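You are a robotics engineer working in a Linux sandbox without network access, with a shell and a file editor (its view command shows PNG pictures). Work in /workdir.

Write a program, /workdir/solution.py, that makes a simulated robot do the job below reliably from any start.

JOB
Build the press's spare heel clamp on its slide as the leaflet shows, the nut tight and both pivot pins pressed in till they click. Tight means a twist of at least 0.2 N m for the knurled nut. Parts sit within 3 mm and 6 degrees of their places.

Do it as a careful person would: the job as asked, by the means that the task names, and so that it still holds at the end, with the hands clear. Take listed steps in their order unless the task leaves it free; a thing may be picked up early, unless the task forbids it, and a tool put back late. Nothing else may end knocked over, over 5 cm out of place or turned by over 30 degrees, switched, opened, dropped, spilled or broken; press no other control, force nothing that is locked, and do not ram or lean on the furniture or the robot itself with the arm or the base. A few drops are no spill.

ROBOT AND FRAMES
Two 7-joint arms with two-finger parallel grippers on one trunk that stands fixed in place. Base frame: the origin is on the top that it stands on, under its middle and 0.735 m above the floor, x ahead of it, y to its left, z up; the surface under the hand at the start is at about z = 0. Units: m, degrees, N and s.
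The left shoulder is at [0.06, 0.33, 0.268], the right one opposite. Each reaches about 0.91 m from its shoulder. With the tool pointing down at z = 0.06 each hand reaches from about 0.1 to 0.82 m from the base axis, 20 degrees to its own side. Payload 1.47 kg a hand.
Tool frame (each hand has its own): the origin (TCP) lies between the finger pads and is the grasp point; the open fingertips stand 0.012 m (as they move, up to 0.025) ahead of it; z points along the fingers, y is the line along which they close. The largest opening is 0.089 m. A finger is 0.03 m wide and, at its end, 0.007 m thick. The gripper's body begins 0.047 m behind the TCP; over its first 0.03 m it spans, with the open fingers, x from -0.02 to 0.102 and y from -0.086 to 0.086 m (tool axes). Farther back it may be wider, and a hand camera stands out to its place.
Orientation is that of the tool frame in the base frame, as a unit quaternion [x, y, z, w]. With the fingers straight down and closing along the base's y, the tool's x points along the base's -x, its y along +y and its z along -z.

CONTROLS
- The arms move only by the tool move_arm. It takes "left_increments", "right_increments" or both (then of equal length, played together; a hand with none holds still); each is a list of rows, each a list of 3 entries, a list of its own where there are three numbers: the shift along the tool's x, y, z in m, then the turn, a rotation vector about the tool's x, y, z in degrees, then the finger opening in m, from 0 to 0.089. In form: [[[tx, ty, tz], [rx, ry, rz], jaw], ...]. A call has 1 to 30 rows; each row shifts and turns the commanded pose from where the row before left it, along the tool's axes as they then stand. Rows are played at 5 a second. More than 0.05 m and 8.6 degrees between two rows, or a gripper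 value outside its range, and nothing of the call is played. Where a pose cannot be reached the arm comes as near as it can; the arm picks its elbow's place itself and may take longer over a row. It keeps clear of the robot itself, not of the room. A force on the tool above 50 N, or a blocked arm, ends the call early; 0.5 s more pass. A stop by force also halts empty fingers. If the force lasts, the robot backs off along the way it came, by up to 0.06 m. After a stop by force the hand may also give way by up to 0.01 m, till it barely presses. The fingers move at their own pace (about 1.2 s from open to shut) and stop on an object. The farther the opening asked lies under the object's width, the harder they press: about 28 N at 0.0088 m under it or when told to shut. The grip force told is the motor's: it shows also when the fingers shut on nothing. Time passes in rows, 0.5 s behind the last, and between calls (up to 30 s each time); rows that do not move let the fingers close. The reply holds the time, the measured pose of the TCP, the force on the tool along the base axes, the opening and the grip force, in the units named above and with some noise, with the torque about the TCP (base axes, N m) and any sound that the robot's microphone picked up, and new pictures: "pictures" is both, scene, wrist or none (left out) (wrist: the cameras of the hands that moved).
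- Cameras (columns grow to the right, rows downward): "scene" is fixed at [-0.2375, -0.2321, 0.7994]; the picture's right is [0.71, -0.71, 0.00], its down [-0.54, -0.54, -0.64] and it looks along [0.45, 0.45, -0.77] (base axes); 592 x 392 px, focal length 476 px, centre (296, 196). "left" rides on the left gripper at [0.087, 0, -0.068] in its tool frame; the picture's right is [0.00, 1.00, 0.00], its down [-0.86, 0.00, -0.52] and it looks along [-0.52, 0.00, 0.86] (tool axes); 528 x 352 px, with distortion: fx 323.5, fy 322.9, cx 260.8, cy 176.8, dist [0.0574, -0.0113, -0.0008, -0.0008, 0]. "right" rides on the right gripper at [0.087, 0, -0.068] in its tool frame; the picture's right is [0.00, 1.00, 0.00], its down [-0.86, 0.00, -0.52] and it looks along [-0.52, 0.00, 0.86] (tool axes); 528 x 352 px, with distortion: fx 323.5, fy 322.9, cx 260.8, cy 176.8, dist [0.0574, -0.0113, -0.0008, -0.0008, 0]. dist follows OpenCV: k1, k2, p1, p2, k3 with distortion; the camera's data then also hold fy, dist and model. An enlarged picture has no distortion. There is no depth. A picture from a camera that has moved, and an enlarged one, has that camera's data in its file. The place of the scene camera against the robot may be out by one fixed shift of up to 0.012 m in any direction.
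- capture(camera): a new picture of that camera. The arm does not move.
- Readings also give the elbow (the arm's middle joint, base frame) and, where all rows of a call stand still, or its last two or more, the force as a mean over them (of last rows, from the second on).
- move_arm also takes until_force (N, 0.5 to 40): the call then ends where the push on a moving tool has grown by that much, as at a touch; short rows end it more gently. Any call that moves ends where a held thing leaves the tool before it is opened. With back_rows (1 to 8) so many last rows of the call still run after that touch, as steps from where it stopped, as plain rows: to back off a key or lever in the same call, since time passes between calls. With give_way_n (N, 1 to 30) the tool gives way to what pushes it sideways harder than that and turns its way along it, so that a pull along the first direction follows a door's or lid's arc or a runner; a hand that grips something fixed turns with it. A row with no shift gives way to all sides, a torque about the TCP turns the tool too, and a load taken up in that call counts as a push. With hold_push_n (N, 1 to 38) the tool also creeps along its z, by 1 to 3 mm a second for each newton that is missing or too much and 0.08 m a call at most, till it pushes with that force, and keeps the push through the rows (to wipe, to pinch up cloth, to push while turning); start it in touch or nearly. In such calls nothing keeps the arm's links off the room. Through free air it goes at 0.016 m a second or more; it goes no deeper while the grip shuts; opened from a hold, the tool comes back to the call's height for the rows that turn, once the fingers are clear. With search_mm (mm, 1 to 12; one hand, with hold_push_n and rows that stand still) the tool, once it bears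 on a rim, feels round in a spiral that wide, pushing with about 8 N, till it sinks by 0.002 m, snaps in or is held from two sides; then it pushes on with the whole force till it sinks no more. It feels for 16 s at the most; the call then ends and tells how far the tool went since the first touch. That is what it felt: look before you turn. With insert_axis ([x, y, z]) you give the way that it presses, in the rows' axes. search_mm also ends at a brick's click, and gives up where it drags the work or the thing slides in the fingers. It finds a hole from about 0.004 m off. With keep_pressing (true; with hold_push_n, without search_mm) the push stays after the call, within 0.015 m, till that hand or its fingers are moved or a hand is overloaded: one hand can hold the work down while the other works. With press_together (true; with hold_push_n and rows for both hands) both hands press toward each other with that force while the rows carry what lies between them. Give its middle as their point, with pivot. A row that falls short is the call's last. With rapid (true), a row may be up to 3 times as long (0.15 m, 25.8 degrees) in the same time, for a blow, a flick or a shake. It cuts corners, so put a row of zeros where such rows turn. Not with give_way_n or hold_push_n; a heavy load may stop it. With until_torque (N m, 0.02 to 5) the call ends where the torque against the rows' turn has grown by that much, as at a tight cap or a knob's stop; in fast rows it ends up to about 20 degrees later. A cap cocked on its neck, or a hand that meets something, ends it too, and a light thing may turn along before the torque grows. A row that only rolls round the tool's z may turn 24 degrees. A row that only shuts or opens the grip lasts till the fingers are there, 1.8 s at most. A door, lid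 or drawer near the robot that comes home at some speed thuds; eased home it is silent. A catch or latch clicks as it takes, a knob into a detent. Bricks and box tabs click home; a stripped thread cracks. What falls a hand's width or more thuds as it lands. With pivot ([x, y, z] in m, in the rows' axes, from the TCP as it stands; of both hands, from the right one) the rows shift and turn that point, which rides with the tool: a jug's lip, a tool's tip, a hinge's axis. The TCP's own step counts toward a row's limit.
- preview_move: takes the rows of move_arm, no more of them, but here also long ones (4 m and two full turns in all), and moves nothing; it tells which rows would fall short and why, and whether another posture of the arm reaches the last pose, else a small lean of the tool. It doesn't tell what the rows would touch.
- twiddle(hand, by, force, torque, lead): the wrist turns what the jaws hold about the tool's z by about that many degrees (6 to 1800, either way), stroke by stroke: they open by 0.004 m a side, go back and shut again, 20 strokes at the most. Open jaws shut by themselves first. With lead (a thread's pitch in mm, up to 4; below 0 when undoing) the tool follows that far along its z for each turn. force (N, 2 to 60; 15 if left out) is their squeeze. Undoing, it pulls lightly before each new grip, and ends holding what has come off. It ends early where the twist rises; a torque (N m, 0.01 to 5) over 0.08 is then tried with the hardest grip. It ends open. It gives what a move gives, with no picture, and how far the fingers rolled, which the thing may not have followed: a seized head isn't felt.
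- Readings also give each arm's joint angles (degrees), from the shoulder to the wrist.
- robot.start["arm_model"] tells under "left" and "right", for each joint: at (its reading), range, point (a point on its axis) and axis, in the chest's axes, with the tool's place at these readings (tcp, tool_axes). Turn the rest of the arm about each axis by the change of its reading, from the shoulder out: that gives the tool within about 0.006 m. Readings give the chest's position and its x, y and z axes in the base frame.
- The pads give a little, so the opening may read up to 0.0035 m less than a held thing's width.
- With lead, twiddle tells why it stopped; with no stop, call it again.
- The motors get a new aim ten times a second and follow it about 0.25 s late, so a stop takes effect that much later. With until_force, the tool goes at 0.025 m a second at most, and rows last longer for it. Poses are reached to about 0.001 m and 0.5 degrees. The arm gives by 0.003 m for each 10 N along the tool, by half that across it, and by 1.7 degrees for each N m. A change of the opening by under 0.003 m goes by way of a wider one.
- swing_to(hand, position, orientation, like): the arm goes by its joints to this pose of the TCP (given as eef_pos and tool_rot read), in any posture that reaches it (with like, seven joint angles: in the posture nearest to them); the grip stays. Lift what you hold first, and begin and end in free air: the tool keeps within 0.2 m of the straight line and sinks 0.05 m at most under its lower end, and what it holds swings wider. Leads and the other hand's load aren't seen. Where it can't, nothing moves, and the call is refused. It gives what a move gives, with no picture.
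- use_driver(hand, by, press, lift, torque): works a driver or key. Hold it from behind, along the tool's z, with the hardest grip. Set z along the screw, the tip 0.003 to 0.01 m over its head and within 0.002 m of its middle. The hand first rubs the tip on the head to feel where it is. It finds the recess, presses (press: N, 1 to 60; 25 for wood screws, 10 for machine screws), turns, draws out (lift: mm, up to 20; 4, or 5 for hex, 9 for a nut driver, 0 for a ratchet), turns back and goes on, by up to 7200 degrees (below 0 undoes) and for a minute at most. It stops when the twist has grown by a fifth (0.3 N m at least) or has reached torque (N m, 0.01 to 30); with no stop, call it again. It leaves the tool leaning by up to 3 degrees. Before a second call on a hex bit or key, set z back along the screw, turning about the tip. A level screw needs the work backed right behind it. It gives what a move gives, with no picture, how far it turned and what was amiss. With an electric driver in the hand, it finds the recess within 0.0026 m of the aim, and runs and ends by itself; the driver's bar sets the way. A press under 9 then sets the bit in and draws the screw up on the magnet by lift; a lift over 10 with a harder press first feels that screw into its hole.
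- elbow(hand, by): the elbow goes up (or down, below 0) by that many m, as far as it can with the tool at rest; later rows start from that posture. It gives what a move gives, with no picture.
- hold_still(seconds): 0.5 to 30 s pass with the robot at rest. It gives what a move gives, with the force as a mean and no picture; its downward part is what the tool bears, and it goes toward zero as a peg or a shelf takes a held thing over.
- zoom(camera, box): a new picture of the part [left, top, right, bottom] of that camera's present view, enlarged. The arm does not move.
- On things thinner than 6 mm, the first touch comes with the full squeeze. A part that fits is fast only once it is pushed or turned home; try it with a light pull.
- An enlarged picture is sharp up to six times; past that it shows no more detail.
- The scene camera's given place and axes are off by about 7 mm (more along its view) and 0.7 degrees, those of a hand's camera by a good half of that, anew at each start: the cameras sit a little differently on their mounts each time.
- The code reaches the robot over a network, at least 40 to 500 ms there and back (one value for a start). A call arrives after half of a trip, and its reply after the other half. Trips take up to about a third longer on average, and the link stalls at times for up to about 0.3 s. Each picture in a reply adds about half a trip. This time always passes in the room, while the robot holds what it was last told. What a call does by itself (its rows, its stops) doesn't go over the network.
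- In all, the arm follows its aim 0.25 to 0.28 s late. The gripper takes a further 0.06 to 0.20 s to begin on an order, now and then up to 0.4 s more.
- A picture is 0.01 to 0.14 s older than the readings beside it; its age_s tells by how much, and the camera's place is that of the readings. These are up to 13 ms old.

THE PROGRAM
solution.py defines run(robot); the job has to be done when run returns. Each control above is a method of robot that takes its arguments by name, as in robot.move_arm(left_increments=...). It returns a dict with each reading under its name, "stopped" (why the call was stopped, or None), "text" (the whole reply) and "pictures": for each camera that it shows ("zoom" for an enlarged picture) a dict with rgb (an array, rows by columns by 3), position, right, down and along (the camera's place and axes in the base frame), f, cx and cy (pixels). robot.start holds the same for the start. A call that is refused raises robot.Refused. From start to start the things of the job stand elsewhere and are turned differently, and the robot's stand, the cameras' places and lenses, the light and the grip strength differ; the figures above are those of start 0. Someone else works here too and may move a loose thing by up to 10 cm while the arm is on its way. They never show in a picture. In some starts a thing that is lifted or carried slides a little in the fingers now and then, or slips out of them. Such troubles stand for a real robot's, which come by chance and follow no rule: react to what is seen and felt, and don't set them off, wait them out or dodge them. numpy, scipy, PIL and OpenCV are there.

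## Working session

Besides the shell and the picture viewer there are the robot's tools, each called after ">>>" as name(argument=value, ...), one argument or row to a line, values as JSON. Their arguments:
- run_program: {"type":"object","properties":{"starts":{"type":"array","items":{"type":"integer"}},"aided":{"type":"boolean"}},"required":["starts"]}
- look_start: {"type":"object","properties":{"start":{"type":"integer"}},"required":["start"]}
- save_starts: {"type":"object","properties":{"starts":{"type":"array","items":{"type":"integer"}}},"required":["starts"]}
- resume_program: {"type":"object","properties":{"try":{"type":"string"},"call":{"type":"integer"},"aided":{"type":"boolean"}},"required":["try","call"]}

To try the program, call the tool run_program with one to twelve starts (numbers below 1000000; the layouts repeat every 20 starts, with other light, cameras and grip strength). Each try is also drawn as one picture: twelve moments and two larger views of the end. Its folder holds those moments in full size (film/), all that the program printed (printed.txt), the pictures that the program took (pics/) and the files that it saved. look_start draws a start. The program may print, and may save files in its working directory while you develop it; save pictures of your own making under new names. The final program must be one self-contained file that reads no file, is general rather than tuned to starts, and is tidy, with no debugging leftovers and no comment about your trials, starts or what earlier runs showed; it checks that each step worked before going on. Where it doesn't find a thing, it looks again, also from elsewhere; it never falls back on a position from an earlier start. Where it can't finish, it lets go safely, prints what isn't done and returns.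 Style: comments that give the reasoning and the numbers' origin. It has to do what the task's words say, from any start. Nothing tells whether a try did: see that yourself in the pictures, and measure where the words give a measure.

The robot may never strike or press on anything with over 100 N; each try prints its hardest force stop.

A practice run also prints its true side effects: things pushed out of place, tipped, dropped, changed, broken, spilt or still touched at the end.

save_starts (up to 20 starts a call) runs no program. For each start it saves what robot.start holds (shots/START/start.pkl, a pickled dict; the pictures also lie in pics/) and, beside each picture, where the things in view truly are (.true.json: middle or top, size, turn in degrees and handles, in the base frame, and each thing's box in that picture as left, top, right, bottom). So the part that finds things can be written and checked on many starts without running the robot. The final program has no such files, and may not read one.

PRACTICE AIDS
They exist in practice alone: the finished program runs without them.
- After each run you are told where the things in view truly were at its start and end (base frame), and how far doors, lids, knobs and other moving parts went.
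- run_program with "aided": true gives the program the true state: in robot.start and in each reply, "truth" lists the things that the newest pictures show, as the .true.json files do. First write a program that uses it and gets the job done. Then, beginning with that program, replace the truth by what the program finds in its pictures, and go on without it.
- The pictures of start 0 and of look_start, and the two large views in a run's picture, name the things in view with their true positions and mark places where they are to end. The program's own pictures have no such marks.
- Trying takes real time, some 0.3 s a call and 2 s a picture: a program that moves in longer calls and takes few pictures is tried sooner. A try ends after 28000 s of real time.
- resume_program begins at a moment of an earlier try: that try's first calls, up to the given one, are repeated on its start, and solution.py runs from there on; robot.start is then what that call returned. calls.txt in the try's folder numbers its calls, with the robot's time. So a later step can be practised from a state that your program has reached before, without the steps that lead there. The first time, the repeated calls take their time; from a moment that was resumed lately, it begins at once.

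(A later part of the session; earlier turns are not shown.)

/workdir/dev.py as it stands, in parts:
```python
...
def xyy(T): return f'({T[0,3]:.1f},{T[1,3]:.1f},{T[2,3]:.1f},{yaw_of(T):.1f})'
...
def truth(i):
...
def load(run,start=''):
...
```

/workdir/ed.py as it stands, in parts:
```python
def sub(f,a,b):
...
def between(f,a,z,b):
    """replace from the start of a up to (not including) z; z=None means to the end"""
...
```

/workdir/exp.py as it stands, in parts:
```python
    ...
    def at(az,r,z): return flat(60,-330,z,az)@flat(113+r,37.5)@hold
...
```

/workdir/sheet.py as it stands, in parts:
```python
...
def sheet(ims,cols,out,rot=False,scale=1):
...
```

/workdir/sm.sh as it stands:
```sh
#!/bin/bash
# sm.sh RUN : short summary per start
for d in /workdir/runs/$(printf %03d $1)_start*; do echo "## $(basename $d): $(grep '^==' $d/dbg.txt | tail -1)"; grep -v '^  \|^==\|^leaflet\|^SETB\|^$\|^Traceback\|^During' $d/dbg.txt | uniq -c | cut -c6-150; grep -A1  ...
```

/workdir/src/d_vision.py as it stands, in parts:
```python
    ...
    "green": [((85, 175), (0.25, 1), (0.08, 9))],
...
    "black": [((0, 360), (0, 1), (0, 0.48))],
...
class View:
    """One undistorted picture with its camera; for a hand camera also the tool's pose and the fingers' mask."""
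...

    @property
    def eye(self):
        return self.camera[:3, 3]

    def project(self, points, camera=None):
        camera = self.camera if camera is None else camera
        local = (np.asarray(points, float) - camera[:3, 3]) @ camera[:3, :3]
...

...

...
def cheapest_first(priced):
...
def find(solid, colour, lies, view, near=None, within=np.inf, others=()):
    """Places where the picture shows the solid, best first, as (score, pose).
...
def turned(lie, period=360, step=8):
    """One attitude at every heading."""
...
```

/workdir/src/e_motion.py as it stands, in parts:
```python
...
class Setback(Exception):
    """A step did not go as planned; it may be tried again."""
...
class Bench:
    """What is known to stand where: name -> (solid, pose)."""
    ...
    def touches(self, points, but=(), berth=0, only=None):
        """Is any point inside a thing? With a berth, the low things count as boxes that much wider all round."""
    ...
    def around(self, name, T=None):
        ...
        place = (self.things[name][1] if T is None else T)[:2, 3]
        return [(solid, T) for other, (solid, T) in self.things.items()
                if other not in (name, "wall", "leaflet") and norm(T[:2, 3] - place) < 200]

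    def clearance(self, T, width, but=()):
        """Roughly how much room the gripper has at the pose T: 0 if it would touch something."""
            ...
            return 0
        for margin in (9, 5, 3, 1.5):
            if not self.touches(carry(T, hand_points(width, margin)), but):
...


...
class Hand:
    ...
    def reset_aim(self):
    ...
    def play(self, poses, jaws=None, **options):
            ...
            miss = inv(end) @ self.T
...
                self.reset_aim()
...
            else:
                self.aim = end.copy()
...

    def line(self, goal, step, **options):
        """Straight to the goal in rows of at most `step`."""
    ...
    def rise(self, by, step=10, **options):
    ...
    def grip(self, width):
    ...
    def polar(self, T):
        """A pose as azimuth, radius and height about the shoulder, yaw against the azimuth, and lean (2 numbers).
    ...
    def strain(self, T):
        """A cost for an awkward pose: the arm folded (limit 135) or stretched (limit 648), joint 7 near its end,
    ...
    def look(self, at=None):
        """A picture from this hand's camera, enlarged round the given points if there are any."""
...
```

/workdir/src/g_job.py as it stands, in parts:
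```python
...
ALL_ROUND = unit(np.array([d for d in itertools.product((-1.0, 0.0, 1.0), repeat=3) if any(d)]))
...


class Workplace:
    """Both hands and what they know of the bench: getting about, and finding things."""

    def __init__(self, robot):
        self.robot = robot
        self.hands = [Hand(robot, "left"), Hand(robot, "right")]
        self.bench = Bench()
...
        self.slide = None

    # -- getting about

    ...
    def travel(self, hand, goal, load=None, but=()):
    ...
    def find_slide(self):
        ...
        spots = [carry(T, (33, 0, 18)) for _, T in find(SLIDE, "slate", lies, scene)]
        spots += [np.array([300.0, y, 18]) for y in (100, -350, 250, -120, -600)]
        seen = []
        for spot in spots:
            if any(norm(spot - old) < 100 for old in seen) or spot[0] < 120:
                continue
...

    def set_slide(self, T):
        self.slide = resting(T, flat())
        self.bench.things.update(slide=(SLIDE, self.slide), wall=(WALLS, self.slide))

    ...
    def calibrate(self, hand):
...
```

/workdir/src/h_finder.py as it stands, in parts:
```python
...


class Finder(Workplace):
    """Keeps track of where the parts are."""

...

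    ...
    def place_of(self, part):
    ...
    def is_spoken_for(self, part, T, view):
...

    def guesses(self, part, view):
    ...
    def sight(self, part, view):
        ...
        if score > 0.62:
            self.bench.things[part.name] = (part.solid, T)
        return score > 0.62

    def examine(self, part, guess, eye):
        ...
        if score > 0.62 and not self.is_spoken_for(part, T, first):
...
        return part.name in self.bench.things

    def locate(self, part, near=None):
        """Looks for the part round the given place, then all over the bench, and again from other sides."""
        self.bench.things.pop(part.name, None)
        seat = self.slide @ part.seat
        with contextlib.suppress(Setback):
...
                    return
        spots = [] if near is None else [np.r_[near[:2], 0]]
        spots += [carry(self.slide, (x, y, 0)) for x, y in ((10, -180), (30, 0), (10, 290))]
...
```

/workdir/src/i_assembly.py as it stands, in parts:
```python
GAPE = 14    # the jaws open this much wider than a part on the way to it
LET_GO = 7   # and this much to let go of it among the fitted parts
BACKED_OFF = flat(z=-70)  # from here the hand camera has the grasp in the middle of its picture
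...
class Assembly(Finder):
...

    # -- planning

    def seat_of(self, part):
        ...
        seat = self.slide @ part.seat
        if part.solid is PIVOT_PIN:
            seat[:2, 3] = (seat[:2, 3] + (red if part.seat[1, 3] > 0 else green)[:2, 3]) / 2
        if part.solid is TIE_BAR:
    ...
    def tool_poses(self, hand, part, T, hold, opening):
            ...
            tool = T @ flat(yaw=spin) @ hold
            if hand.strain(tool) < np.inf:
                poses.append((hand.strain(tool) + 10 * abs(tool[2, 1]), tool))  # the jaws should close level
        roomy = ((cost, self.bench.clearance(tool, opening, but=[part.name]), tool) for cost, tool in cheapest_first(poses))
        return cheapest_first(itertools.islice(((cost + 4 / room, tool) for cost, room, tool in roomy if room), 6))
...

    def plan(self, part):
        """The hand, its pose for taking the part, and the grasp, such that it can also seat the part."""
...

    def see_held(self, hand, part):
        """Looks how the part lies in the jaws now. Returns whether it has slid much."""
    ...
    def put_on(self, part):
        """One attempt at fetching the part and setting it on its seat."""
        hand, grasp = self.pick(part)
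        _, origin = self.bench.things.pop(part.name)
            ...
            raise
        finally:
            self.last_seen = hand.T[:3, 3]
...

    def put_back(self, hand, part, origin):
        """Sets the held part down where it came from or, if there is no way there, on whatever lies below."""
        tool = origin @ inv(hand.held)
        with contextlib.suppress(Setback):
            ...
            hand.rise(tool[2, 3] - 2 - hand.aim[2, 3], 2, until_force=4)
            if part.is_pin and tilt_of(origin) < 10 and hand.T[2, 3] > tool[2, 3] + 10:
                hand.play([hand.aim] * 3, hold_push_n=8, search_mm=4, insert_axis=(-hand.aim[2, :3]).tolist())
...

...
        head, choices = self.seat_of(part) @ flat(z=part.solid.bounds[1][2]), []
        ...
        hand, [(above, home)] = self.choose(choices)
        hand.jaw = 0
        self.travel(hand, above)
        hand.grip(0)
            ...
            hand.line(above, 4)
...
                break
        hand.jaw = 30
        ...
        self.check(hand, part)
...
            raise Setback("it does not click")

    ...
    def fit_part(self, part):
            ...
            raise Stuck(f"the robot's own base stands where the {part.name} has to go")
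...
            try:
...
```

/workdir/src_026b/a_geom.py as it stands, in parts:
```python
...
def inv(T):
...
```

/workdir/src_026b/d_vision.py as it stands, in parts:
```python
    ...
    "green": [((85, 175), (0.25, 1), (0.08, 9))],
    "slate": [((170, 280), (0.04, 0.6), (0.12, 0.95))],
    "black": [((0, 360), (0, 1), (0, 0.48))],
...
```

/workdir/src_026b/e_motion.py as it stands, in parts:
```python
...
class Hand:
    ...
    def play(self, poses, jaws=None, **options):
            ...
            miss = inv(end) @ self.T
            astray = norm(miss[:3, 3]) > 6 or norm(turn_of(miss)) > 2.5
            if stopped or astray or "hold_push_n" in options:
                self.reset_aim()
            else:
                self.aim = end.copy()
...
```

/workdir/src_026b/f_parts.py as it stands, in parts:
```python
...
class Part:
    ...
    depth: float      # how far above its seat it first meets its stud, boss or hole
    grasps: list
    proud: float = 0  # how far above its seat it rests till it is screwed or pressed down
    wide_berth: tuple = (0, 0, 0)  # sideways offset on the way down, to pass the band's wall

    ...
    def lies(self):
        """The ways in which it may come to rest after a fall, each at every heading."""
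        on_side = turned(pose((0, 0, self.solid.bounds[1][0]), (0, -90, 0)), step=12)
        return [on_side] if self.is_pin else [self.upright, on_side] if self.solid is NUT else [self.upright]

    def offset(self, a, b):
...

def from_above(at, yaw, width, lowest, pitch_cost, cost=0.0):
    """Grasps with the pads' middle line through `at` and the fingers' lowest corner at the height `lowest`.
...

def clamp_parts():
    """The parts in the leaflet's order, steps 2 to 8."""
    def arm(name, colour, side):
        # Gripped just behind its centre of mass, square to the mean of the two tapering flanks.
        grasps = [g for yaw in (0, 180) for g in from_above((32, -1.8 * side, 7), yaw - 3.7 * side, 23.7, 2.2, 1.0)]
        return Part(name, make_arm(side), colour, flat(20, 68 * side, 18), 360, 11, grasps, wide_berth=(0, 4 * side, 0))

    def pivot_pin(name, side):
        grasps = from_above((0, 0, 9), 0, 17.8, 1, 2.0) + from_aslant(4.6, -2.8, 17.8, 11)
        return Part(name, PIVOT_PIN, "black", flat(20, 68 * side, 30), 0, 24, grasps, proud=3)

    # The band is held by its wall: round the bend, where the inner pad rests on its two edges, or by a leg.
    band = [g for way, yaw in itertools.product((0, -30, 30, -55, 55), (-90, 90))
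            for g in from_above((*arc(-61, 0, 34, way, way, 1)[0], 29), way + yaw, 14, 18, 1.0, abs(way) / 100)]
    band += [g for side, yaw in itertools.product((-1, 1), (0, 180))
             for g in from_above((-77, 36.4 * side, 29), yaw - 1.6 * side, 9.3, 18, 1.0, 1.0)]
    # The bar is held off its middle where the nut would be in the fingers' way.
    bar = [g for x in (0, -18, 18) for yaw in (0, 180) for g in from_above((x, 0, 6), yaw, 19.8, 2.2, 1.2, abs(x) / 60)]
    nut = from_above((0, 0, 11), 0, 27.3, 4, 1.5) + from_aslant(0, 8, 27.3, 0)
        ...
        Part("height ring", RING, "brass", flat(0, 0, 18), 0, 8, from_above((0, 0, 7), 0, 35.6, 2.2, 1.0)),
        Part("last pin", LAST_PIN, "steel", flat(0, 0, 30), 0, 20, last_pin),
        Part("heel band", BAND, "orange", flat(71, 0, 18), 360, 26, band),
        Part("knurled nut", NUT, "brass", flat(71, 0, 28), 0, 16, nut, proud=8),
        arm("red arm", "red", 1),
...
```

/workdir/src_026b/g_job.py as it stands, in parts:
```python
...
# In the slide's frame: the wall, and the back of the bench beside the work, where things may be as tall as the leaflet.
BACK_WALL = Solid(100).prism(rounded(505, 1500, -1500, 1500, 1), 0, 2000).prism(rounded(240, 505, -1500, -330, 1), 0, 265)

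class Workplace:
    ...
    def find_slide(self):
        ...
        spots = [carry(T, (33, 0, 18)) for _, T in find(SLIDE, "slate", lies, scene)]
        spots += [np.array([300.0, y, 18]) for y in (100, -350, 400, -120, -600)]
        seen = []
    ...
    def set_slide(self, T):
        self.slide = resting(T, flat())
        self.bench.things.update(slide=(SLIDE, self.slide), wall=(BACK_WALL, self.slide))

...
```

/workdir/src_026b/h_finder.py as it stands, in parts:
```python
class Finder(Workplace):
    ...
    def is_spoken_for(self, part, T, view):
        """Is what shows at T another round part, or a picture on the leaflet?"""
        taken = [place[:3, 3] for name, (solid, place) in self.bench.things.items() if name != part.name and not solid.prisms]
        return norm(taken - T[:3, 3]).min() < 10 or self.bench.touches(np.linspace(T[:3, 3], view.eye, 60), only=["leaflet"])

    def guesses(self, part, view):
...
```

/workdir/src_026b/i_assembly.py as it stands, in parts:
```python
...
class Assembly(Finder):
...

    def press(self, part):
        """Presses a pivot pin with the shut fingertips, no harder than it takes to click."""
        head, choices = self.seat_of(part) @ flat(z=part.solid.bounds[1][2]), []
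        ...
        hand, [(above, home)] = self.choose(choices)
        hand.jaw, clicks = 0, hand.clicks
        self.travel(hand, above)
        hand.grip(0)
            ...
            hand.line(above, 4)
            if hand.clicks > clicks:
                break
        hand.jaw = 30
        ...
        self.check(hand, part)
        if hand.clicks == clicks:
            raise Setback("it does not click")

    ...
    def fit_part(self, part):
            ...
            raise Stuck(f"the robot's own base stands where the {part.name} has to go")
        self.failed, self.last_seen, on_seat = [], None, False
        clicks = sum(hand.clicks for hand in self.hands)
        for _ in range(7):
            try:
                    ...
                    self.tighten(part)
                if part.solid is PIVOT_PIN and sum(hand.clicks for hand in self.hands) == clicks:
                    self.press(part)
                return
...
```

```bash
cd /workdir && cp -r src src_026b && cat > t.py <<'P'
from ed import *
# 1 side wall
between('g_job.py',"# In the slide's frame: the wall","\n\n\nclass Workplace",'''# In the slide's frame: the walls behind the bench and at its left end, and the back of the bench to the right of the work,
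# where things may be as tall as the leaflet.
WALLS = Solid(100).prism(rounded(505, 1500, -1500, 1500, 1), 0, 2000).prism(rounded(-1500, 520, 945, 1500, 1), 0, 2000)
WALLS.prism(rounded(240, 505, -1500, -330, 1), 0, 265)''')
sub('g_job.py',"wall=(BACK_WALL, self.slide)","wall=(WALLS, self.slide)")
sub('g_job.py','''        self.bench = Bench()
        self.slide = None
''','''        self.bench = Bench()
        self.bench.things["wall"] = (WALLS, flat(220, -365))  # till the slide is found, the arms keep within these
        self.slide = None
''')
sub('g_job.py',"(100, -350, 400, -120, -600)","(100, -350, 250, -120, -600)")
# 2 slate
sub('d_vision.py','''"slate": [((170, 280), (0.04, 0.6), (0.12, 0.95))],''','''"slate": [((170, 280), (0.04, 0.6), (0.12, 0.95)), ((0, 360), (0, 0.1), (0.12, 0.6))],''')
# 4 search time-out
sub('e_motion.py','''            astray = norm(miss[:3, 3]) > 6 or norm(turn_of(miss)) > 2.5
            if stopped or astray or "hold_push_n" in options:
                self.reset_aim()
''','''            astray = norm(miss[:3, 3]) > 5 + 2 * self.doubt ** 0.5 or norm(turn_of(miss)) > 2.5
            if stopped or astray or "search_mm" in options:
                self.reset_aim()
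                if not stopped:  # a search that finds nothing leaves the aim anywhere within its spiral
                    self.doubt += options.get("search_mm", 0) ** 2
''')
# 5, 6 finder
sub('h_finder.py','''        """Is what shows at T another round part, or a picture on the leaflet?"""
        taken = [place[:3, 3] for name, (solid, place) in self.bench.things.items() if name != part.name and not solid.prisms]
        return norm(taken - T[:3, 3]).min() < 10 or self.bench.touches(np.linspace(T[:3, 3], view.eye, 60), only=["leaflet"])
''','''        """Is what shows at T another round part, the pin block, or a picture on the leaflet?"""
        taken = [at[:3, 3] for name, (solid, at) in self.bench.things.items() if name != part.name and not solid.prisms]
        return (norm(taken - T[:3, 3]).min() < 10 or self.bench.touches(T[None, :3, 3] + (0, 0, 5), only=["pin block"])
                or self.bench.touches(np.linspace(T[:3, 3], view.eye, 60), only=["leaflet"]))
''')
sub('h_finder.py','''            self.bench.things[part.name] = (part.solid, T)
        return part.name in self.bench.things
''','''            self.bench.things[part.name] = (part.solid, settled(part.solid, T))
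        return part.name in self.bench.things
''')
sub('h_finder.py','''        self.bench.things.pop(part.name, None)
        spots =''','''        self.bench.things.pop(part.name, None)
        seat = self.slide @ part.seat
        with contextlib.suppress(Setback):
            if near is not None and norm(carry(seat, part.solid.points)[:, :2] - near[:2]).min() < 30:
                if self.examine(part, seat, seat[:3, 3] + (0, 0, 5000)):
                    return
        spots =''')
sub('h_finder.py','class Finder(Workplace):','''def settled(solid, T):
    """Takes a fit's small errors in tilt and height out of the pose of a part that rests on the bench or the slide."""
    T = resting(T, flat(z=T[2, 3])) if tilt_of(T) < 3 else T
    lowest = carry(T, solid.points)[:, 2].min()
    return flat(z=-lowest if lowest < 2.5 else 18 - lowest if abs(lowest - 18) < 2.5 else 0) @ T


class Finder(Workplace):''')
# 3 always press
sub('i_assembly.py','''    def press(self, part):
        """Presses a pivot pin with the shut fingertips, no harder than it takes to click."""''','''    def press(self, part, clicks):
        """Presses a pivot pin with the shut fingertips, no harder than it takes to raise the count of clicks."""''')
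sub('i_assembly.py',"        hand.jaw, clicks = 0, hand.clicks\n","        hand.jaw = 0\n")
sub('i_assembly.py',"            if hand.clicks > clicks:\n","            if self.clicks > clicks:\n")
sub('i_assembly.py',"        if hand.clicks == clicks:\n","        if self.clicks == clicks:\n")
sub('i_assembly.py','''        self.failed, self.last_seen, on_seat = [], None, False
        clicks = sum(hand.clicks for hand in self.hands)
        for _ in range(7):''','''        self.failed, self.last_seen, on_seat, clicks = [], None, False, self.clicks
        for _ in range(9):''')
sub('i_assembly.py','''                if part.solid is PIVOT_PIN and sum(hand.clicks for hand in self.hands) == clicks:
                    self.press(part)''','''                if part.solid is PIVOT_PIN:
                    self.press(part, clicks)''')
sub('i_assembly.py','''    # -- planning
''','''    @property
    def clicks(self):
        return sum(hand.clicks for hand in self.hands)

    # -- planning
''')
P
python3 t.py && sed -i 's/BACK_WALL/WALLS/' dev.py && ./build.sh dev && python3 lint.py; grep -h "heard" runs/0*/trace.txt | grep -o "heard: [a-z ,]*" | sort | uniq -c
```

```text
long lines [(344, 126), (424, 126), (435, 128), (517, 126), (974, 129), (1001, 129), (1015, 128), (1103, 131), (1191, 194), (1214, 153), (1285, 153), (1338, 151), (1358, 194), (1370, 126), (1472, 132), (1571, 130), (1573, 153), (1578, 328), (1584, 247), (1599, 256), (1600, 154), (1601, 152), (1611, 160), (1612, 134)] lines 1624
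      7 heard: snap 
```

>>> save_starts(
  starts=[100,101,102,103,104,105,106,107,108,109,110,111,112,113,114,115,116,117,118,119],
)

```text
shots/100: start.pkl, pics/000_scene.true.json, pics/000_right.true.json, pics/000_left.true.json
shots/101: start.pkl, pics/000_scene.true.json, pics/000_right.true.json, pics/000_left.true.json
shots/102: start.pkl, pics/000_scene.true.json, pics/000_right.true.json, pics/000_left.true.json
shots/103: start.pkl, pics/000_scene.true.json, pics/000_right.true.json, pics/000_left.true.json
shots/104: start.pkl, pics/000_scene.true.json, pics/000_right.true.json, pics/000_left.true.json
shots/105: start.pkl, pics/000_scene.true.json, pics/000_right.true.json, pics/000_left.true.json
shots/106: start.pkl, pics/000_scene.true.json, pics/000_right.true.json, pics/000_left.true.json
shots/107: start.pkl, pics/000_scene.true.json, pics/000_right.true.json, pics/000_left.true.json
shots/108: start.pkl, pics/000_scene.true.json, pics/000_right.true.json, pics/000_left.true.json
shots/109: start.pkl, pics/000_scene.true.json, pics/000_right.true.json, pics/000_left.true.json
shots/110: start.pkl, pics/000_scene.true.json, pics/000_right.true.json, pics/000_left.true.json
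shots/111: start.pkl, pics/000_scene.true.json, pics/000_right.true.json, pics/000_left.true.json
shots/112: start.pkl, pics/000_scene.true.json, pics/000_right.true.json, pics/000_left.true.json
shots/113: start.pkl, pics/000_scene.true.json, pics/000_right.true.json, pics/000_left.true.json
shots/114: start.pkl, pics/000_scene.true.json, pics/000_right.true.json, pics/000_left.true.json
shots/115: start.pkl, pics/000_scene.true.json, pics/000_right.true.json, pics/000_left.true.json
shots/116: start.pkl, pics/000_scene.true.json, pics/000_right.true.json, pics/000_left.true.json
shots/117: start.pkl, pics/000_scene.true.json, pics/000_right.true.json, pics/000_left.true.json
shots/118: start.pkl, pics/000_scene.true.json, pics/000_right.true.json, pics/000_left.true.json
shots/119: start.pkl, pics/000_scene.true.json, pics/000_right.true.json, pics/000_left.true.json
```

```bash
cd /workdir && cat > t.py <<'P'
from dev import *
print([ (t['name'],) for t in truth(0)])
ims=[]
for i in list(range(20))+list(range(100,120)):
    s=pickle.load(open(f'shots/{i}/start.pkl','rb')); v=View(s['pictures']['scene'])
    t0=time.time(); f=find(SLIDE,'slate',turned(flat()),v)
    tr=[t for c in ('scene','left','right') for t in json.load(open(f'shots/{i}/pics/000_{c}.true.json'))['things'] if 'slide' in t['name']]
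    c=1000*np.array(tr[0]['centre']) if tr else None
    print(i,c,[(round(float(sc),2),int(norm(carry(T,(33,0,0))[:2]-c[:2])) if c is not None else xyy(T)) for sc,T in f[:3]],round(time.time()-t0,1))
    if i>=100: ims.append(v.rgb[...,::-1])
sheet(ims,5,'pics/a.png',scale=0.6)
P
python3 t.py
```

```text
[('height ring',), ('last pin',), ('heel band',), ('clamp arm',), ('clamp arm',), ('tie bar',), ('knurled nut',), ('pivot pin',), ('pivot pin',), ('heel clamp leaflet',)]
0 None [(0.92, '(216.9,89.6,3.0,-0.2)'), (0.65, '(283.0,89.5,2.6,179.8)'), (0.45, '(254.8,127.4,-0.2,-90.3)')] 1.3
1 None [(0.86, '(219.5,149.0,0.4,0.7)'), (0.59, '(285.1,149.5,0.6,-179.3)'), (0.44, '(257.0,187.8,-2.4,-89.4)')] 1.5
2 None [(0.88, '(237.9,144.4,5.4,0.4)'), (0.64, '(304.1,144.9,5.5,-179.5)'), (0.42, '(270.5,111.8,0.6,88.5)')] 1.0
3 None [(0.85, '(222.0,132.5,0.5,0.5)'), (0.6, '(287.9,133.0,0.3,-179.5)'), (0.4, '(254.0,99.6,-0.6,88.5)')] 1.1
4 None [(0.79, '(258.7,-166.7,2.3,44.8)'), (0.56, '(305.7,-120.0,1.5,-135.2)'), (0.34, '(305.9,-165.8,1.0,136.7)')] 1.4
5 None [(0.84, '(221.6,131.9,3.3,0.6)'), (0.6, '(287.5,132.7,3.5,-179.4)'), (0.55, '(251.8,164.8,5.9,-87.7)')] 1.1
6 None [(0.79, '(210.5,-367.9,-0.7,-0.0)'), (0.55, '(276.0,-368.3,-0.4,180.0)'), (0.47, '(243.6,-337.2,3.5,-89.3)')] 1.4
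7 None [(0.79, '(373.5,261.4,-5.4,135.2)'), (0.57, '(325.4,308.9,-9.1,-45.1)'), (0.39, '(371.7,310.5,-0.4,-134.7)')] 1.5
8 None [(0.81, '(223.9,-345.4,2.4,0.0)'), (0.65, '(290.0,-344.8,1.6,179.9)'), (0.5, '(257.5,-373.4,-0.7,88.7)')] 1.1
9 None [(0.88, '(232.1,83.0,8.9,-0.2)'), (0.63, '(298.6,83.4,8.8,179.3)'), (0.47, '(269.7,117.7,-4.7,-90.1)')] 1.0
10 None [(0.88, '(212.9,130.1,-1.2,0.2)'), (0.63, '(278.8,130.1,-1.6,-179.9)'), (0.48, '(245.2,94.9,0.6,88.3)')] 1.0
11 None [(0.8, '(229.3,-372.4,-0.9,-0.0)'), (0.62, '(295.4,-372.2,-0.5,-180.0)'), (0.53, '(260.2,-405.2,-1.4,90.7)')] 0.7
12 None [(0.88, '(220.1,128.1,-5.4,0.0)'), (0.49, '(285.1,127.6,-2.0,-178.8)'), (0.41, '(249.7,160.8,-1.0,-88.0)')] 1.1
13 None [(0.57, '(201.0,-292.9,0.3,-4.4)'), (0.49, '(268.1,-291.6,-0.6,-179.0)'), (0.47, '(227.7,-331.8,1.3,90.7)')] 1.3
14 None [(0.58, '(233.0,-258.1,5.0,0.7)'), (0.48, '(301.4,-255.7,3.3,-179.1)'), (0.35, '(267.5,-221.0,1.3,-86.5)')] 1.1
15 None [(0.58, '(284.9,-238.2,5.4,45.1)'), (0.54, '(326.2,-196.8,5.3,-134.9)'), (0.36, '(331.1,-232.9,0.4,135.1)')] 1.0
16 None [(0.89, '(222.9,141.8,1.2,-0.3)'), (0.64, '(288.9,141.4,1.1,179.7)'), (0.42, '(254.6,174.3,0.7,-88.2)')] 1.0
17 None [(0.73, '(257.3,-316.4,2.3,-0.9)'), (0.54, '(290.1,-276.5,4.0,-89.6)'), (0.53, '(324.1,-310.3,4.2,178.3)')] 0.9
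18 None [(0.89, '(229.7,144.0,11.8,-0.3)'), (0.56, '(299.8,143.3,0.1,179.6)'), (0.46, '(263.6,117.0,0.1,89.4)')] 1.0
19 None [(0.91, '(262.6,-194.7,-3.0,44.7)'), (0.68, '(307.9,-148.0,0.1,-135.1)'), (0.42, '(263.0,-147.0,-1.0,-47.4)')] 0.8
100 None [(0.92, '(212.1,98.6,-9.6,0.0)'), (0.66, '(278.1,98.6,-10.2,-179.9)'), (0.46, '(244.9,130.3,1.6,-89.4)')] 1.0
101 None [(0.89, '(224.2,149.6,1.8,0.1)'), (0.55, '(290.0,151.0,-0.1,177.6)'), (0.47, '(256.0,117.0,-0.4,88.0)')] 1.1
102 None [(0.85, '(223.5,139.0,-0.3,0.1)'), (0.64, '(287.4,137.7,4.8,179.8)'), (0.42, '(255.4,106.4,-0.9,87.9)')] 0.7
103 None [(0.88, '(207.8,132.2,2.9,-0.3)'), (0.62, '(273.9,131.8,2.2,179.7)'), (0.44, '(240.0,99.6,-0.5,87.6)')] 0.8
104 None [(0.9, '(235.9,-154.3,-3.7,45.3)'), (0.66, '(279.3,-106.2,0.0,-134.5)'), (0.5, '(280.7,-150.3,2.2,135.3)')] 0.9
105 None [(0.84, '(212.9,144.9,-7.4,0.0)'), (0.6, '(277.3,144.2,-4.5,179.7)'), (0.44, '(246.4,174.7,-0.0,-90.1)')] 0.6
106 None [(0.84, '(231.5,-373.9,6.4,-0.4)'), (0.57, '(298.3,-374.1,6.4,179.7)'), (0.41, '(270.6,-402.8,-0.8,88.4)')] 1.0
107 None [(0.77, '(381.5,266.4,2.3,134.6)'), (0.57, '(335.3,312.8,3.7,-45.5)'), (0.41, '(335.8,266.9,0.3,46.7)')] 1.3
108 None [(0.31, '(327.5,-361.7,-0.9,-179.7)'), (0.29, '(261.2,-362.0,-1.2,0.2)'), (0.25, '(300.8,-391.2,0.0,128.6)')] 1.0
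109 None [(0.9, '(215.3,79.9,3.5,-0.1)'), (0.68, '(281.3,79.8,2.7,179.9)'), (0.4, '(247.9,112.9,0.4,-87.9)')] 0.7
110 None [(0.87, '(228.1,131.0,-2.9,-0.2)'), (0.62, '(294.1,130.7,-3.1,179.8)'), (0.41, '(259.2,98.2,-1.8,87.9)')] 0.7
111 None [(0.48, '(998.4,-470.3,-0.6,-123.2)'), (0.46, '(953.8,-480.8,-0.1,-33.5)'), (0.46, '(208.4,-359.0,-0.5,4.2)')] 1.1
112 None [(0.92, '(211.0,126.8,-0.6,0.8)'), (0.68, '(277.1,128.0,-1.2,-179.2)'), (0.48, '(246.4,163.0,-0.2,-89.3)')] 0.8
113 None [(0.43, '(232.7,-265.7,-0.2,-93.5)'), (0.38, '(270.8,-309.8,1.2,161.0)'), (0.38, '(269.4,-303.1,-0.1,-163.7)')] 0.8
114 None [(0.73, '(229.3,-268.5,0.0,-0.5)'), (0.52, '(295.2,-269.2,0.4,179.5)'), (0.46, '(264.8,-301.8,-3.5,90.4)')] 0.9
115 None [(0.75, '(264.7,-220.1,5.2,44.8)'), (0.61, '(308.3,-173.0,3.0,-136.1)'), (0.55, '(261.8,-169.7,-2.8,-45.4)')] 0.9
116 None [(0.86, '(209.0,119.4,-9.0,-0.2)'), (0.62, '(274.8,119.1,-9.5,179.8)'), (0.41, '(240.6,87.2,1.7,89.6)')] 0.9
117 None [(0.82, '(218.0,-356.0,4.9,0.4)'), (0.58, '(284.4,-355.2,4.4,-179.5)'), (0.49, '(258.5,-388.3,-2.8,90.7)')] 0.9
118 None [(0.88, '(205.2,120.8,6.0,0.3)'), (0.59, '(274.6,123.4,-0.6,-177.1)'), (0.5, '(237.5,156.3,-0.4,-88.1)')] 0.9
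119 None [(0.87, '(275.9,-164.3,-0.6,44.6)'), (0.69, '(323.0,-118.3,-0.4,-135.3)'), (0.44, '(323.6,-164.1,-1.2,136.4)')] 0.9
```

View /workdir/pics/a.png

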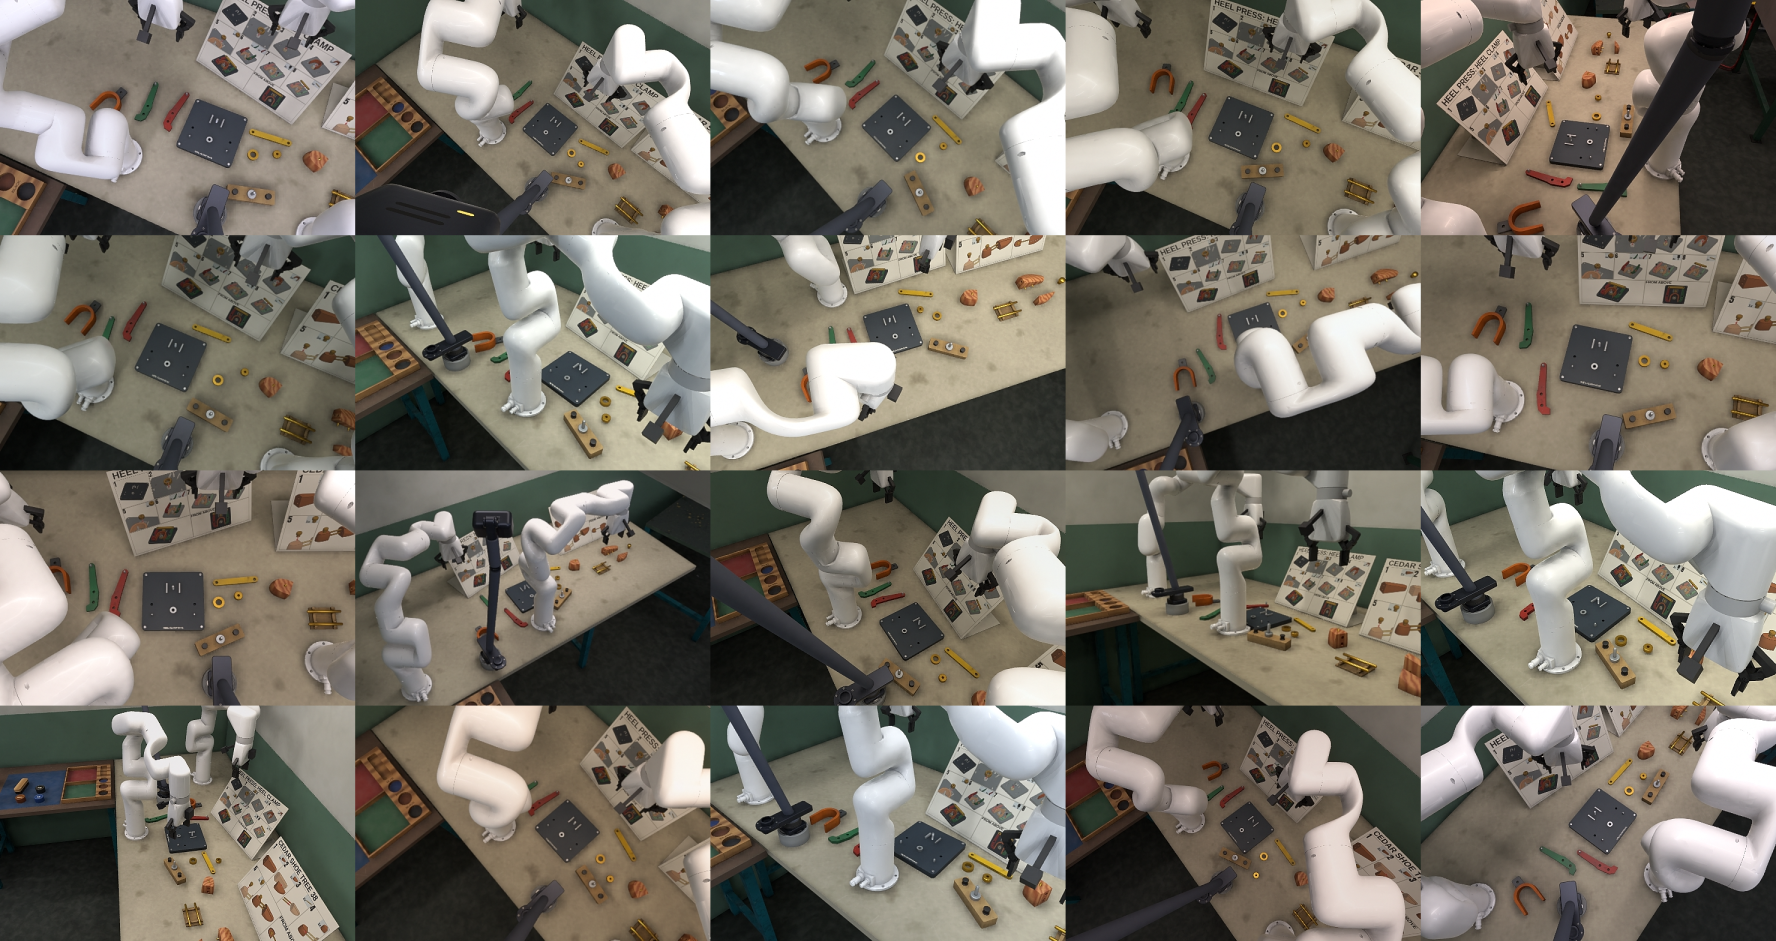

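```bash
cd /workdir && cat > t.py <<'P'
import json,numpy as np
def tr(i):
    return {t['name']:np.array(t['centre'])*1000 for c in ('scene','left','right') for t in json.load(open(f'shots/{i}/pics/000_{c}.true.json'))['things'] if t['name'] in('height ring','last pin','heel clamp leaflet')}
for i in (0,8,13,17,18):
    a,b=tr(i),tr(100+i); print(i,[(k,(a[k]-b[k]).round(1).tolist()) for k in a if k in b])
P
python3 t.py; ./sm.sh 26 2>&1 | head -50; grep -h "SOUND" runs/026_start1/dbg.txt | cut -c1-250
```

```text
0 [('height ring', [0.0, 0.0, 0.0]), ('last pin', [0.0, 0.0, 0.0]), ('heel clamp leaflet', [0.0, 0.0, 0.0])]
8 [('height ring', [0.0, 0.0, 0.0]), ('last pin', [0.0, 0.0, 0.0]), ('heel clamp leaflet', [0.0, 0.0, 0.0])]
13 [('height ring', [0.0, 0.0, 0.0]), ('last pin', [0.0, 0.0, 0.0])]
17 [('height ring', [0.0, 0.0, 0.0]), ('last pin', [0.0, 0.0, 0.0])]
18 [('height ring', [0.0, 0.0, 0.0]), ('last pin', [0.0, 0.0, 0.0]), ('heel clamp leaflet', [0.0, 0.0, 0.0])]
## 026_start1: == last pin 178.3
 1 height ring: there is no free way to its seat
 1 height ring: it slipped out of the fingers
 1 last pin: it slipped out of the fingers
 6 last pin: neither hand can get there
 1 Stopped: the last pin could not be fitted.
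 1 Not done: last pin, heel band, knurled nut, red arm, green arm, red arm's pivot pin, green arm's pivot pin, tie bar.
## 026_start11: == last pin 80.6
 1 last pin: it does not go onto its seat
 1 Stopped: the last pin was not found.
 1 Not done: last pin, heel band, knurled nut, red arm, green arm, red arm's pivot pin, green arm's pivot pin, tie bar.
## 026_start12: == end 540.4
 1 tie bar: neither hand can get there
 1 The heel clamp is built.
## 026_start15: == end 488.1
 1 The heel clamp is built.
## 026_start6: 
 1 Stopped: the slide was not found.
 1 Not done: height ring, last pin, heel band, knurled nut, red arm, green arm, red arm's pivot pin, green arm's pivot pin, tie bar.
## 026_start7: == red arm 398.2
 1 red arm: the fingers met something on the way to it
 6 red arm: neither hand can get there
 1 Stopped: the red arm could not be fitted.
 1 Not done: red arm, green arm, red arm's pivot pin, green arm's pivot pin, tie bar.
## 026_start8: == tie bar 966.4
 1 heel band: it does not go onto its seat
 1 knurled nut: there is no free way to its seat
 1 knurled nut: it does not go onto its seat
 1 green arm: it does not sit in its place
 7 tie bar: neither hand can get there
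 1 Stopped: the tie bar could not be fitted.
 1 Not done: tie bar.
## 026_start9: == red arm 494.8
 1 heel band: the left hand did not get to its goal 
 7 red arm: neither hand can get there
 1 Stopped: the red arm could not be fitted.
 1 Not done: red arm, green arm, red arm's pivot pin, green arm's pivot pin, tie bar.
  SOUND 68 122.4 play<try_travel<bring [231.2  45.8  95.7] stopped in row 8 (left hand): the held thing left the tool
  SOUND 111 194.2 play<try_travel<bring [176.1  -2.5 135.1] stopped in row 8 (left hand): the held thing left the tool
```

```bash
cd /workdir && cat > t.py <<'P'
from ed import *
sub('g_job.py',"or spot[0] < 120:","or not 120 < spot[0] < 600:")
sub('f_parts.py','''    grasps: list
    proud''','''    grasps: list
    spare_grasps: list = ()  # good for moving it about, not for seating it
    proud''')
sub('f_parts.py','''        on_side = turned(pose((0, 0, self.solid.bounds[1][0]), (0, -90, 0)), step=12)
        return [on_side] if self.is_pin else [self.upright, on_side] if self.solid is NUT else [self.upright]
''','''        fallen = turned(on_side(self.solid), step=12)
        return [fallen] if self.is_pin else [self.upright, fallen] if self.solid is NUT else [self.upright]
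''')
sub('f_parts.py','''def from_above(at,''','''def on_side(solid):
    """A round part lying on its widest rim, its top toward -x."""
    return pose((0, 0, solid.bounds[1][0]), (0, -90, 0))


def from_above(at,''')
sub('f_parts.py','''def clamp_parts():''','''def across(solid, heights, width):
    """For a round part on its side: grasps from above, at these heights along its axis."""
    return [Grasp(inv(on_side(solid)) @ grasp.tips, width, grasp.cost) for z, yaw in itertools.product(heights, (0, 180))
            for grasp in from_above((-z, 0, solid.bounds[1][0]), yaw, width, 3, 1.0)]


def clamp_parts():''')
between('f_parts.py','''    def arm(name, colour, side):''','''    # The band is held by its wall''','''    def arm(name, colour, side):
        def along(*spots):  # square to the mean of the two tapering flanks, and best near the centre of mass (x = 10)
            return [g for (x, y, slant, width), yaw in itertools.product(spots, (0, 180))
                    for g in from_above((x, y * side, 7), yaw + slant * side, width, 2.2, 1.0, abs(x - 10) / 20)]

        grasps = along((32, -1.8, -3.7, 23.7), (50, -3, -3.7, 22.3), (68, -4.1, -3.7, 21))
        spare = along((-20, -0.5, 3.6, 27.8), (85, -5.2, -3.7, 19.7))
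        return Part(name, make_arm(side), colour, flat(20, 68 * side, 18), 360, 11, grasps, spare,
                    wide_berth=(0, 4 * side, 0))

    def pivot_pin(name, side):
        grasps = from_above((0, 0, 9), 0, 17.8, 1, 2.0) + from_aslant(4.6, -2.8, 17.8, 11)
        spare = across(PIVOT_PIN, (8, 0, 16), 17.8)
        return Part(name, PIVOT_PIN, "black", flat(20, 68 * side, 30), 0, 24, grasps, spare, proud=3)

''')
sub('f_parts.py',"for x in (0, -18, 18) for yaw","for x in (0, -24, 24) for yaw")
sub('f_parts.py','''0, 20, last_pin),''','''0, 20, last_pin, fallen_pin),''')
sub('f_parts.py','''0, 16, nut, proud=8),''','''0, 16, nut, across(NUT, (11,), 27.3), proud=8),''')
sub('f_parts.py','''    return [
        Part("height ring"''','''    fallen_pin = across(LAST_PIN, (6, -3, 15), 27.8) + across(LAST_PIN, (29,), 10)
    return [
        Part("height ring"''')
sub('e_motion.py',"for margin in (9, 5, 3, 1.5):","for margin in (12, 8, 5, 3, 1.5):")
sub('i_assembly.py','''GAPE = 14    # the jaws open this much wider than a part on the way to it
LET_GO = 7   # and this much to let go of it among the fitted parts''','''GAPE = 14    # the jaws open this much wider than a part on the way to it
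LET_GO = 7   # and only this much where room is short, as among the fitted parts''')
sub('i_assembly.py','''            if hand.strain(tool) < np.inf:
                poses.append((hand.strain(tool) + 10 * abs(tool[2, 1]), tool))  # the jaws should close level
''','''            cost = hand.strain(tool) + 10 * abs(tool[2, 1])  # the jaws should close level
            wrist = carry(inv(self.slide) @ tool, (0, 0, -200))
            if cost < np.inf and (wrist[2] > 150 or wrist[1] > -260):  # to the right of that lies another job's work
                poses.append((cost, tool))
''')
between('i_assembly.py','''    def plan(self, part):''','''    def see_held''','''    def ways(self, part, grasps, stopover=None):
        """The choices for taking the part from where it lies to its seat, or else to the stopover."""
        for hand, grasp in itertools.product(self.hands, grasps):
            goal = flat(z=grasp.short) @ self.seat_of(part) if stopover is None else stopover
            picks = self.tool_poses(hand, part, self.place_of(part), grasp.tool, grasp.width + LET_GO)
            puts = self.tool_poses(hand, part, goal, grasp.tool, grasp.width + LET_GO) if picks else []
            for (pick_cost, pick), (put_cost, put) in itertools.product(picks[:4], puts[:3]):
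                cost = pick_cost + put_cost + grasp.cost + abs(hand.polar(pick)[3] - hand.polar(put)[3]) / 400
                cost += 0.5 * hand.parked + sum(3 for T in self.failed if norm(turn_of(inv(T) @ pick)) < 25)
                yield cost, hand, [(pick @ BACKED_OFF, pick), (self.hover(part, put), put)], grasp, stopover

    def stopovers(self, part):
        """Poses on the free bench beside the slide from which the part could be seated, the easiest first."""
        lies = part.lies[-1 if tilt_of(self.place_of(part)) > 45 else 0][::4]
        seating = [(cost + grasp.cost, hand, grasp) for hand, grasp in itertools.product(self.hands, part.grasps)
                   if (lies[0] @ grasp.tool)[2, 2] < -0.4
                   for cost, _ in self.tool_poses(hand, part, flat(z=grasp.short) @ self.seat_of(part), grasp.tool,
                                                  grasp.width + LET_GO)[:1]]
        spots = []
        for x, y, lie in itertools.product((-20, 40, 100), (-210, -150, 150, 210, 270, 330), lies):
            T = self.slide @ flat(x, y) @ flat(*-carry(lie, np.mean(part.solid.bounds, axis=0))[:2]) @ lie
            if not self.bench.touches(carry(T, part.solid.points), but=[part.name], berth=25):
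                spots += cheapest_first((cost + more, T) for cost, hand, grasp in cheapest_first(seating)[:4] for more, _
                                        in self.tool_poses(hand, part, T, grasp.tool, grasp.width + 2 * GAPE))[:1]
        return [T for _, T in cheapest_first(spots)]

    def plan(self, part):
        """The hand, its stops, the grasp, and a stopover if the part cannot be seated from where and how it lies."""
        with contextlib.suppress(Setback):
            return self.choose(self.ways(part, part.grasps))
        for stopover in self.stopovers(part)[:12]:
            with contextlib.suppress(Setback):
                print('  stopover', xyy(stopover))  #D
                return self.choose(self.ways(part, [*part.grasps, *part.spare_grasps], stopover))
        raise Setback("neither hand can get hold of it")

    # -- taking a part

    def approach(self, part):
        """Brings an open hand over the part and has a close look. Returns the plan, made to fit what it sees."""
        for _ in range(5):
            hand, [(above, pick), _], grasp, stopover = self.plan(part)
            if hand.mount_error is None:
                self.calibrate(hand)
                print('  cal', hand.side, xyy(self.slide), hand.mount_error[:3, 3], turn_of(hand.mount_error))  #D
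                continue
            roomy = self.bench.clearance(pick, grasp.width + GAPE, but=[part.name]) >= 3
            before, hand.jaw = self.place_of(part), grasp.width + (GAPE if roomy else LET_GO)
            self.travel(hand, above)
            if not self.sight(part, hand.look(part.box(before, 20))) and not self.sight(part, hand.look()):
                raise Setback("it is not where it was")
            pick = part.offset(before, self.place_of(part)) @ pick
            if part.is_near(before, self.place_of(part), 12, 8) and self.bench.clearance(pick, hand.jaw, but=[part.name]):
                return hand, pick, grasp, stopover
        raise Setback("it does not stay put")

    def pick(self, hand, pick, grasp):
        """Goes down to the pose `pick` and shuts the hand on the part there."""
        opened = hand.jaw
        hand.line(pick @ flat(z=-35), 12)
        if hand.line(pick, 4, until_force=6) and (inv(pick) @ hand.T)[2, 3] < -3:
            self.failed.append(pick)
            trouble = "the fingers met something on the way to it"
        else:
            hand.grip(0)
            hand.held = inv(hand.T) @ pick @ inv(grasp.tool)
            hand.held[1, 3] = inv(grasp.tool)[1, 3]  # the jaws centre the part
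            print('  grip', _NOW[0], hand.width.round(1), hand.reply[hand.side + '_finger_force'], 'miss', (inv(pick) @ hand.T)[:3, 3], hand.force)  #D
            if abs(hand.width - grasp.width) < 3.5:
                return
            trouble = "the fingers did not shut on it"
        hand.grip(opened)
        hand.line(pick @ BACKED_OFF, 12)
        raise Setback(trouble)

''')
between('i_assembly.py','''        hand, grasp = self.pick(part)''','''        finally:''','''        hand, pick, grasp, stopover = self.approach(part)
        self.pick(hand, pick, grasp)
        _, origin = self.bench.things.pop(part.name)
        try:
            hand.rise(12 - part.solid.bounds[0][2], 5)
            if stopover is not None:
                raise Setback("it lies awkwardly and is first laid where it can be taken better")
            self.insert(hand, part, grasp)
        except (Setback, self.robot.Refused):
            with contextlib.suppress(Setback):
                hand.grip(0)
            if hand.width > 3:
                self.set_down(hand, part, origin if stopover is None else stopover)
            raise
''')
sub('i_assembly.py','''    def put_back(self, hand, part, origin):
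        """Sets the held part down where it came from or, if there is no way there, on whatever lies below."""
        tool = origin @ inv(hand.held)''','''    def set_down(self, hand, part, T):
        """Sets the held part down at the pose T or, if there is no way there, on whatever lies below."""
        tool = T @ inv(hand.held)''')
sub('i_assembly.py',"tilt_of(origin) < 10","tilt_of(T) < 10")
P
python3 t.py && grep -n "stopover is None else stopover" src/i_assembly.py
```

```text
77:            goal = flat(z=grasp.short) @ self.seat_of(part) if stopover is None else stopover
232:                self.set_down(hand, part, origin if stopover is None else stopover)
```

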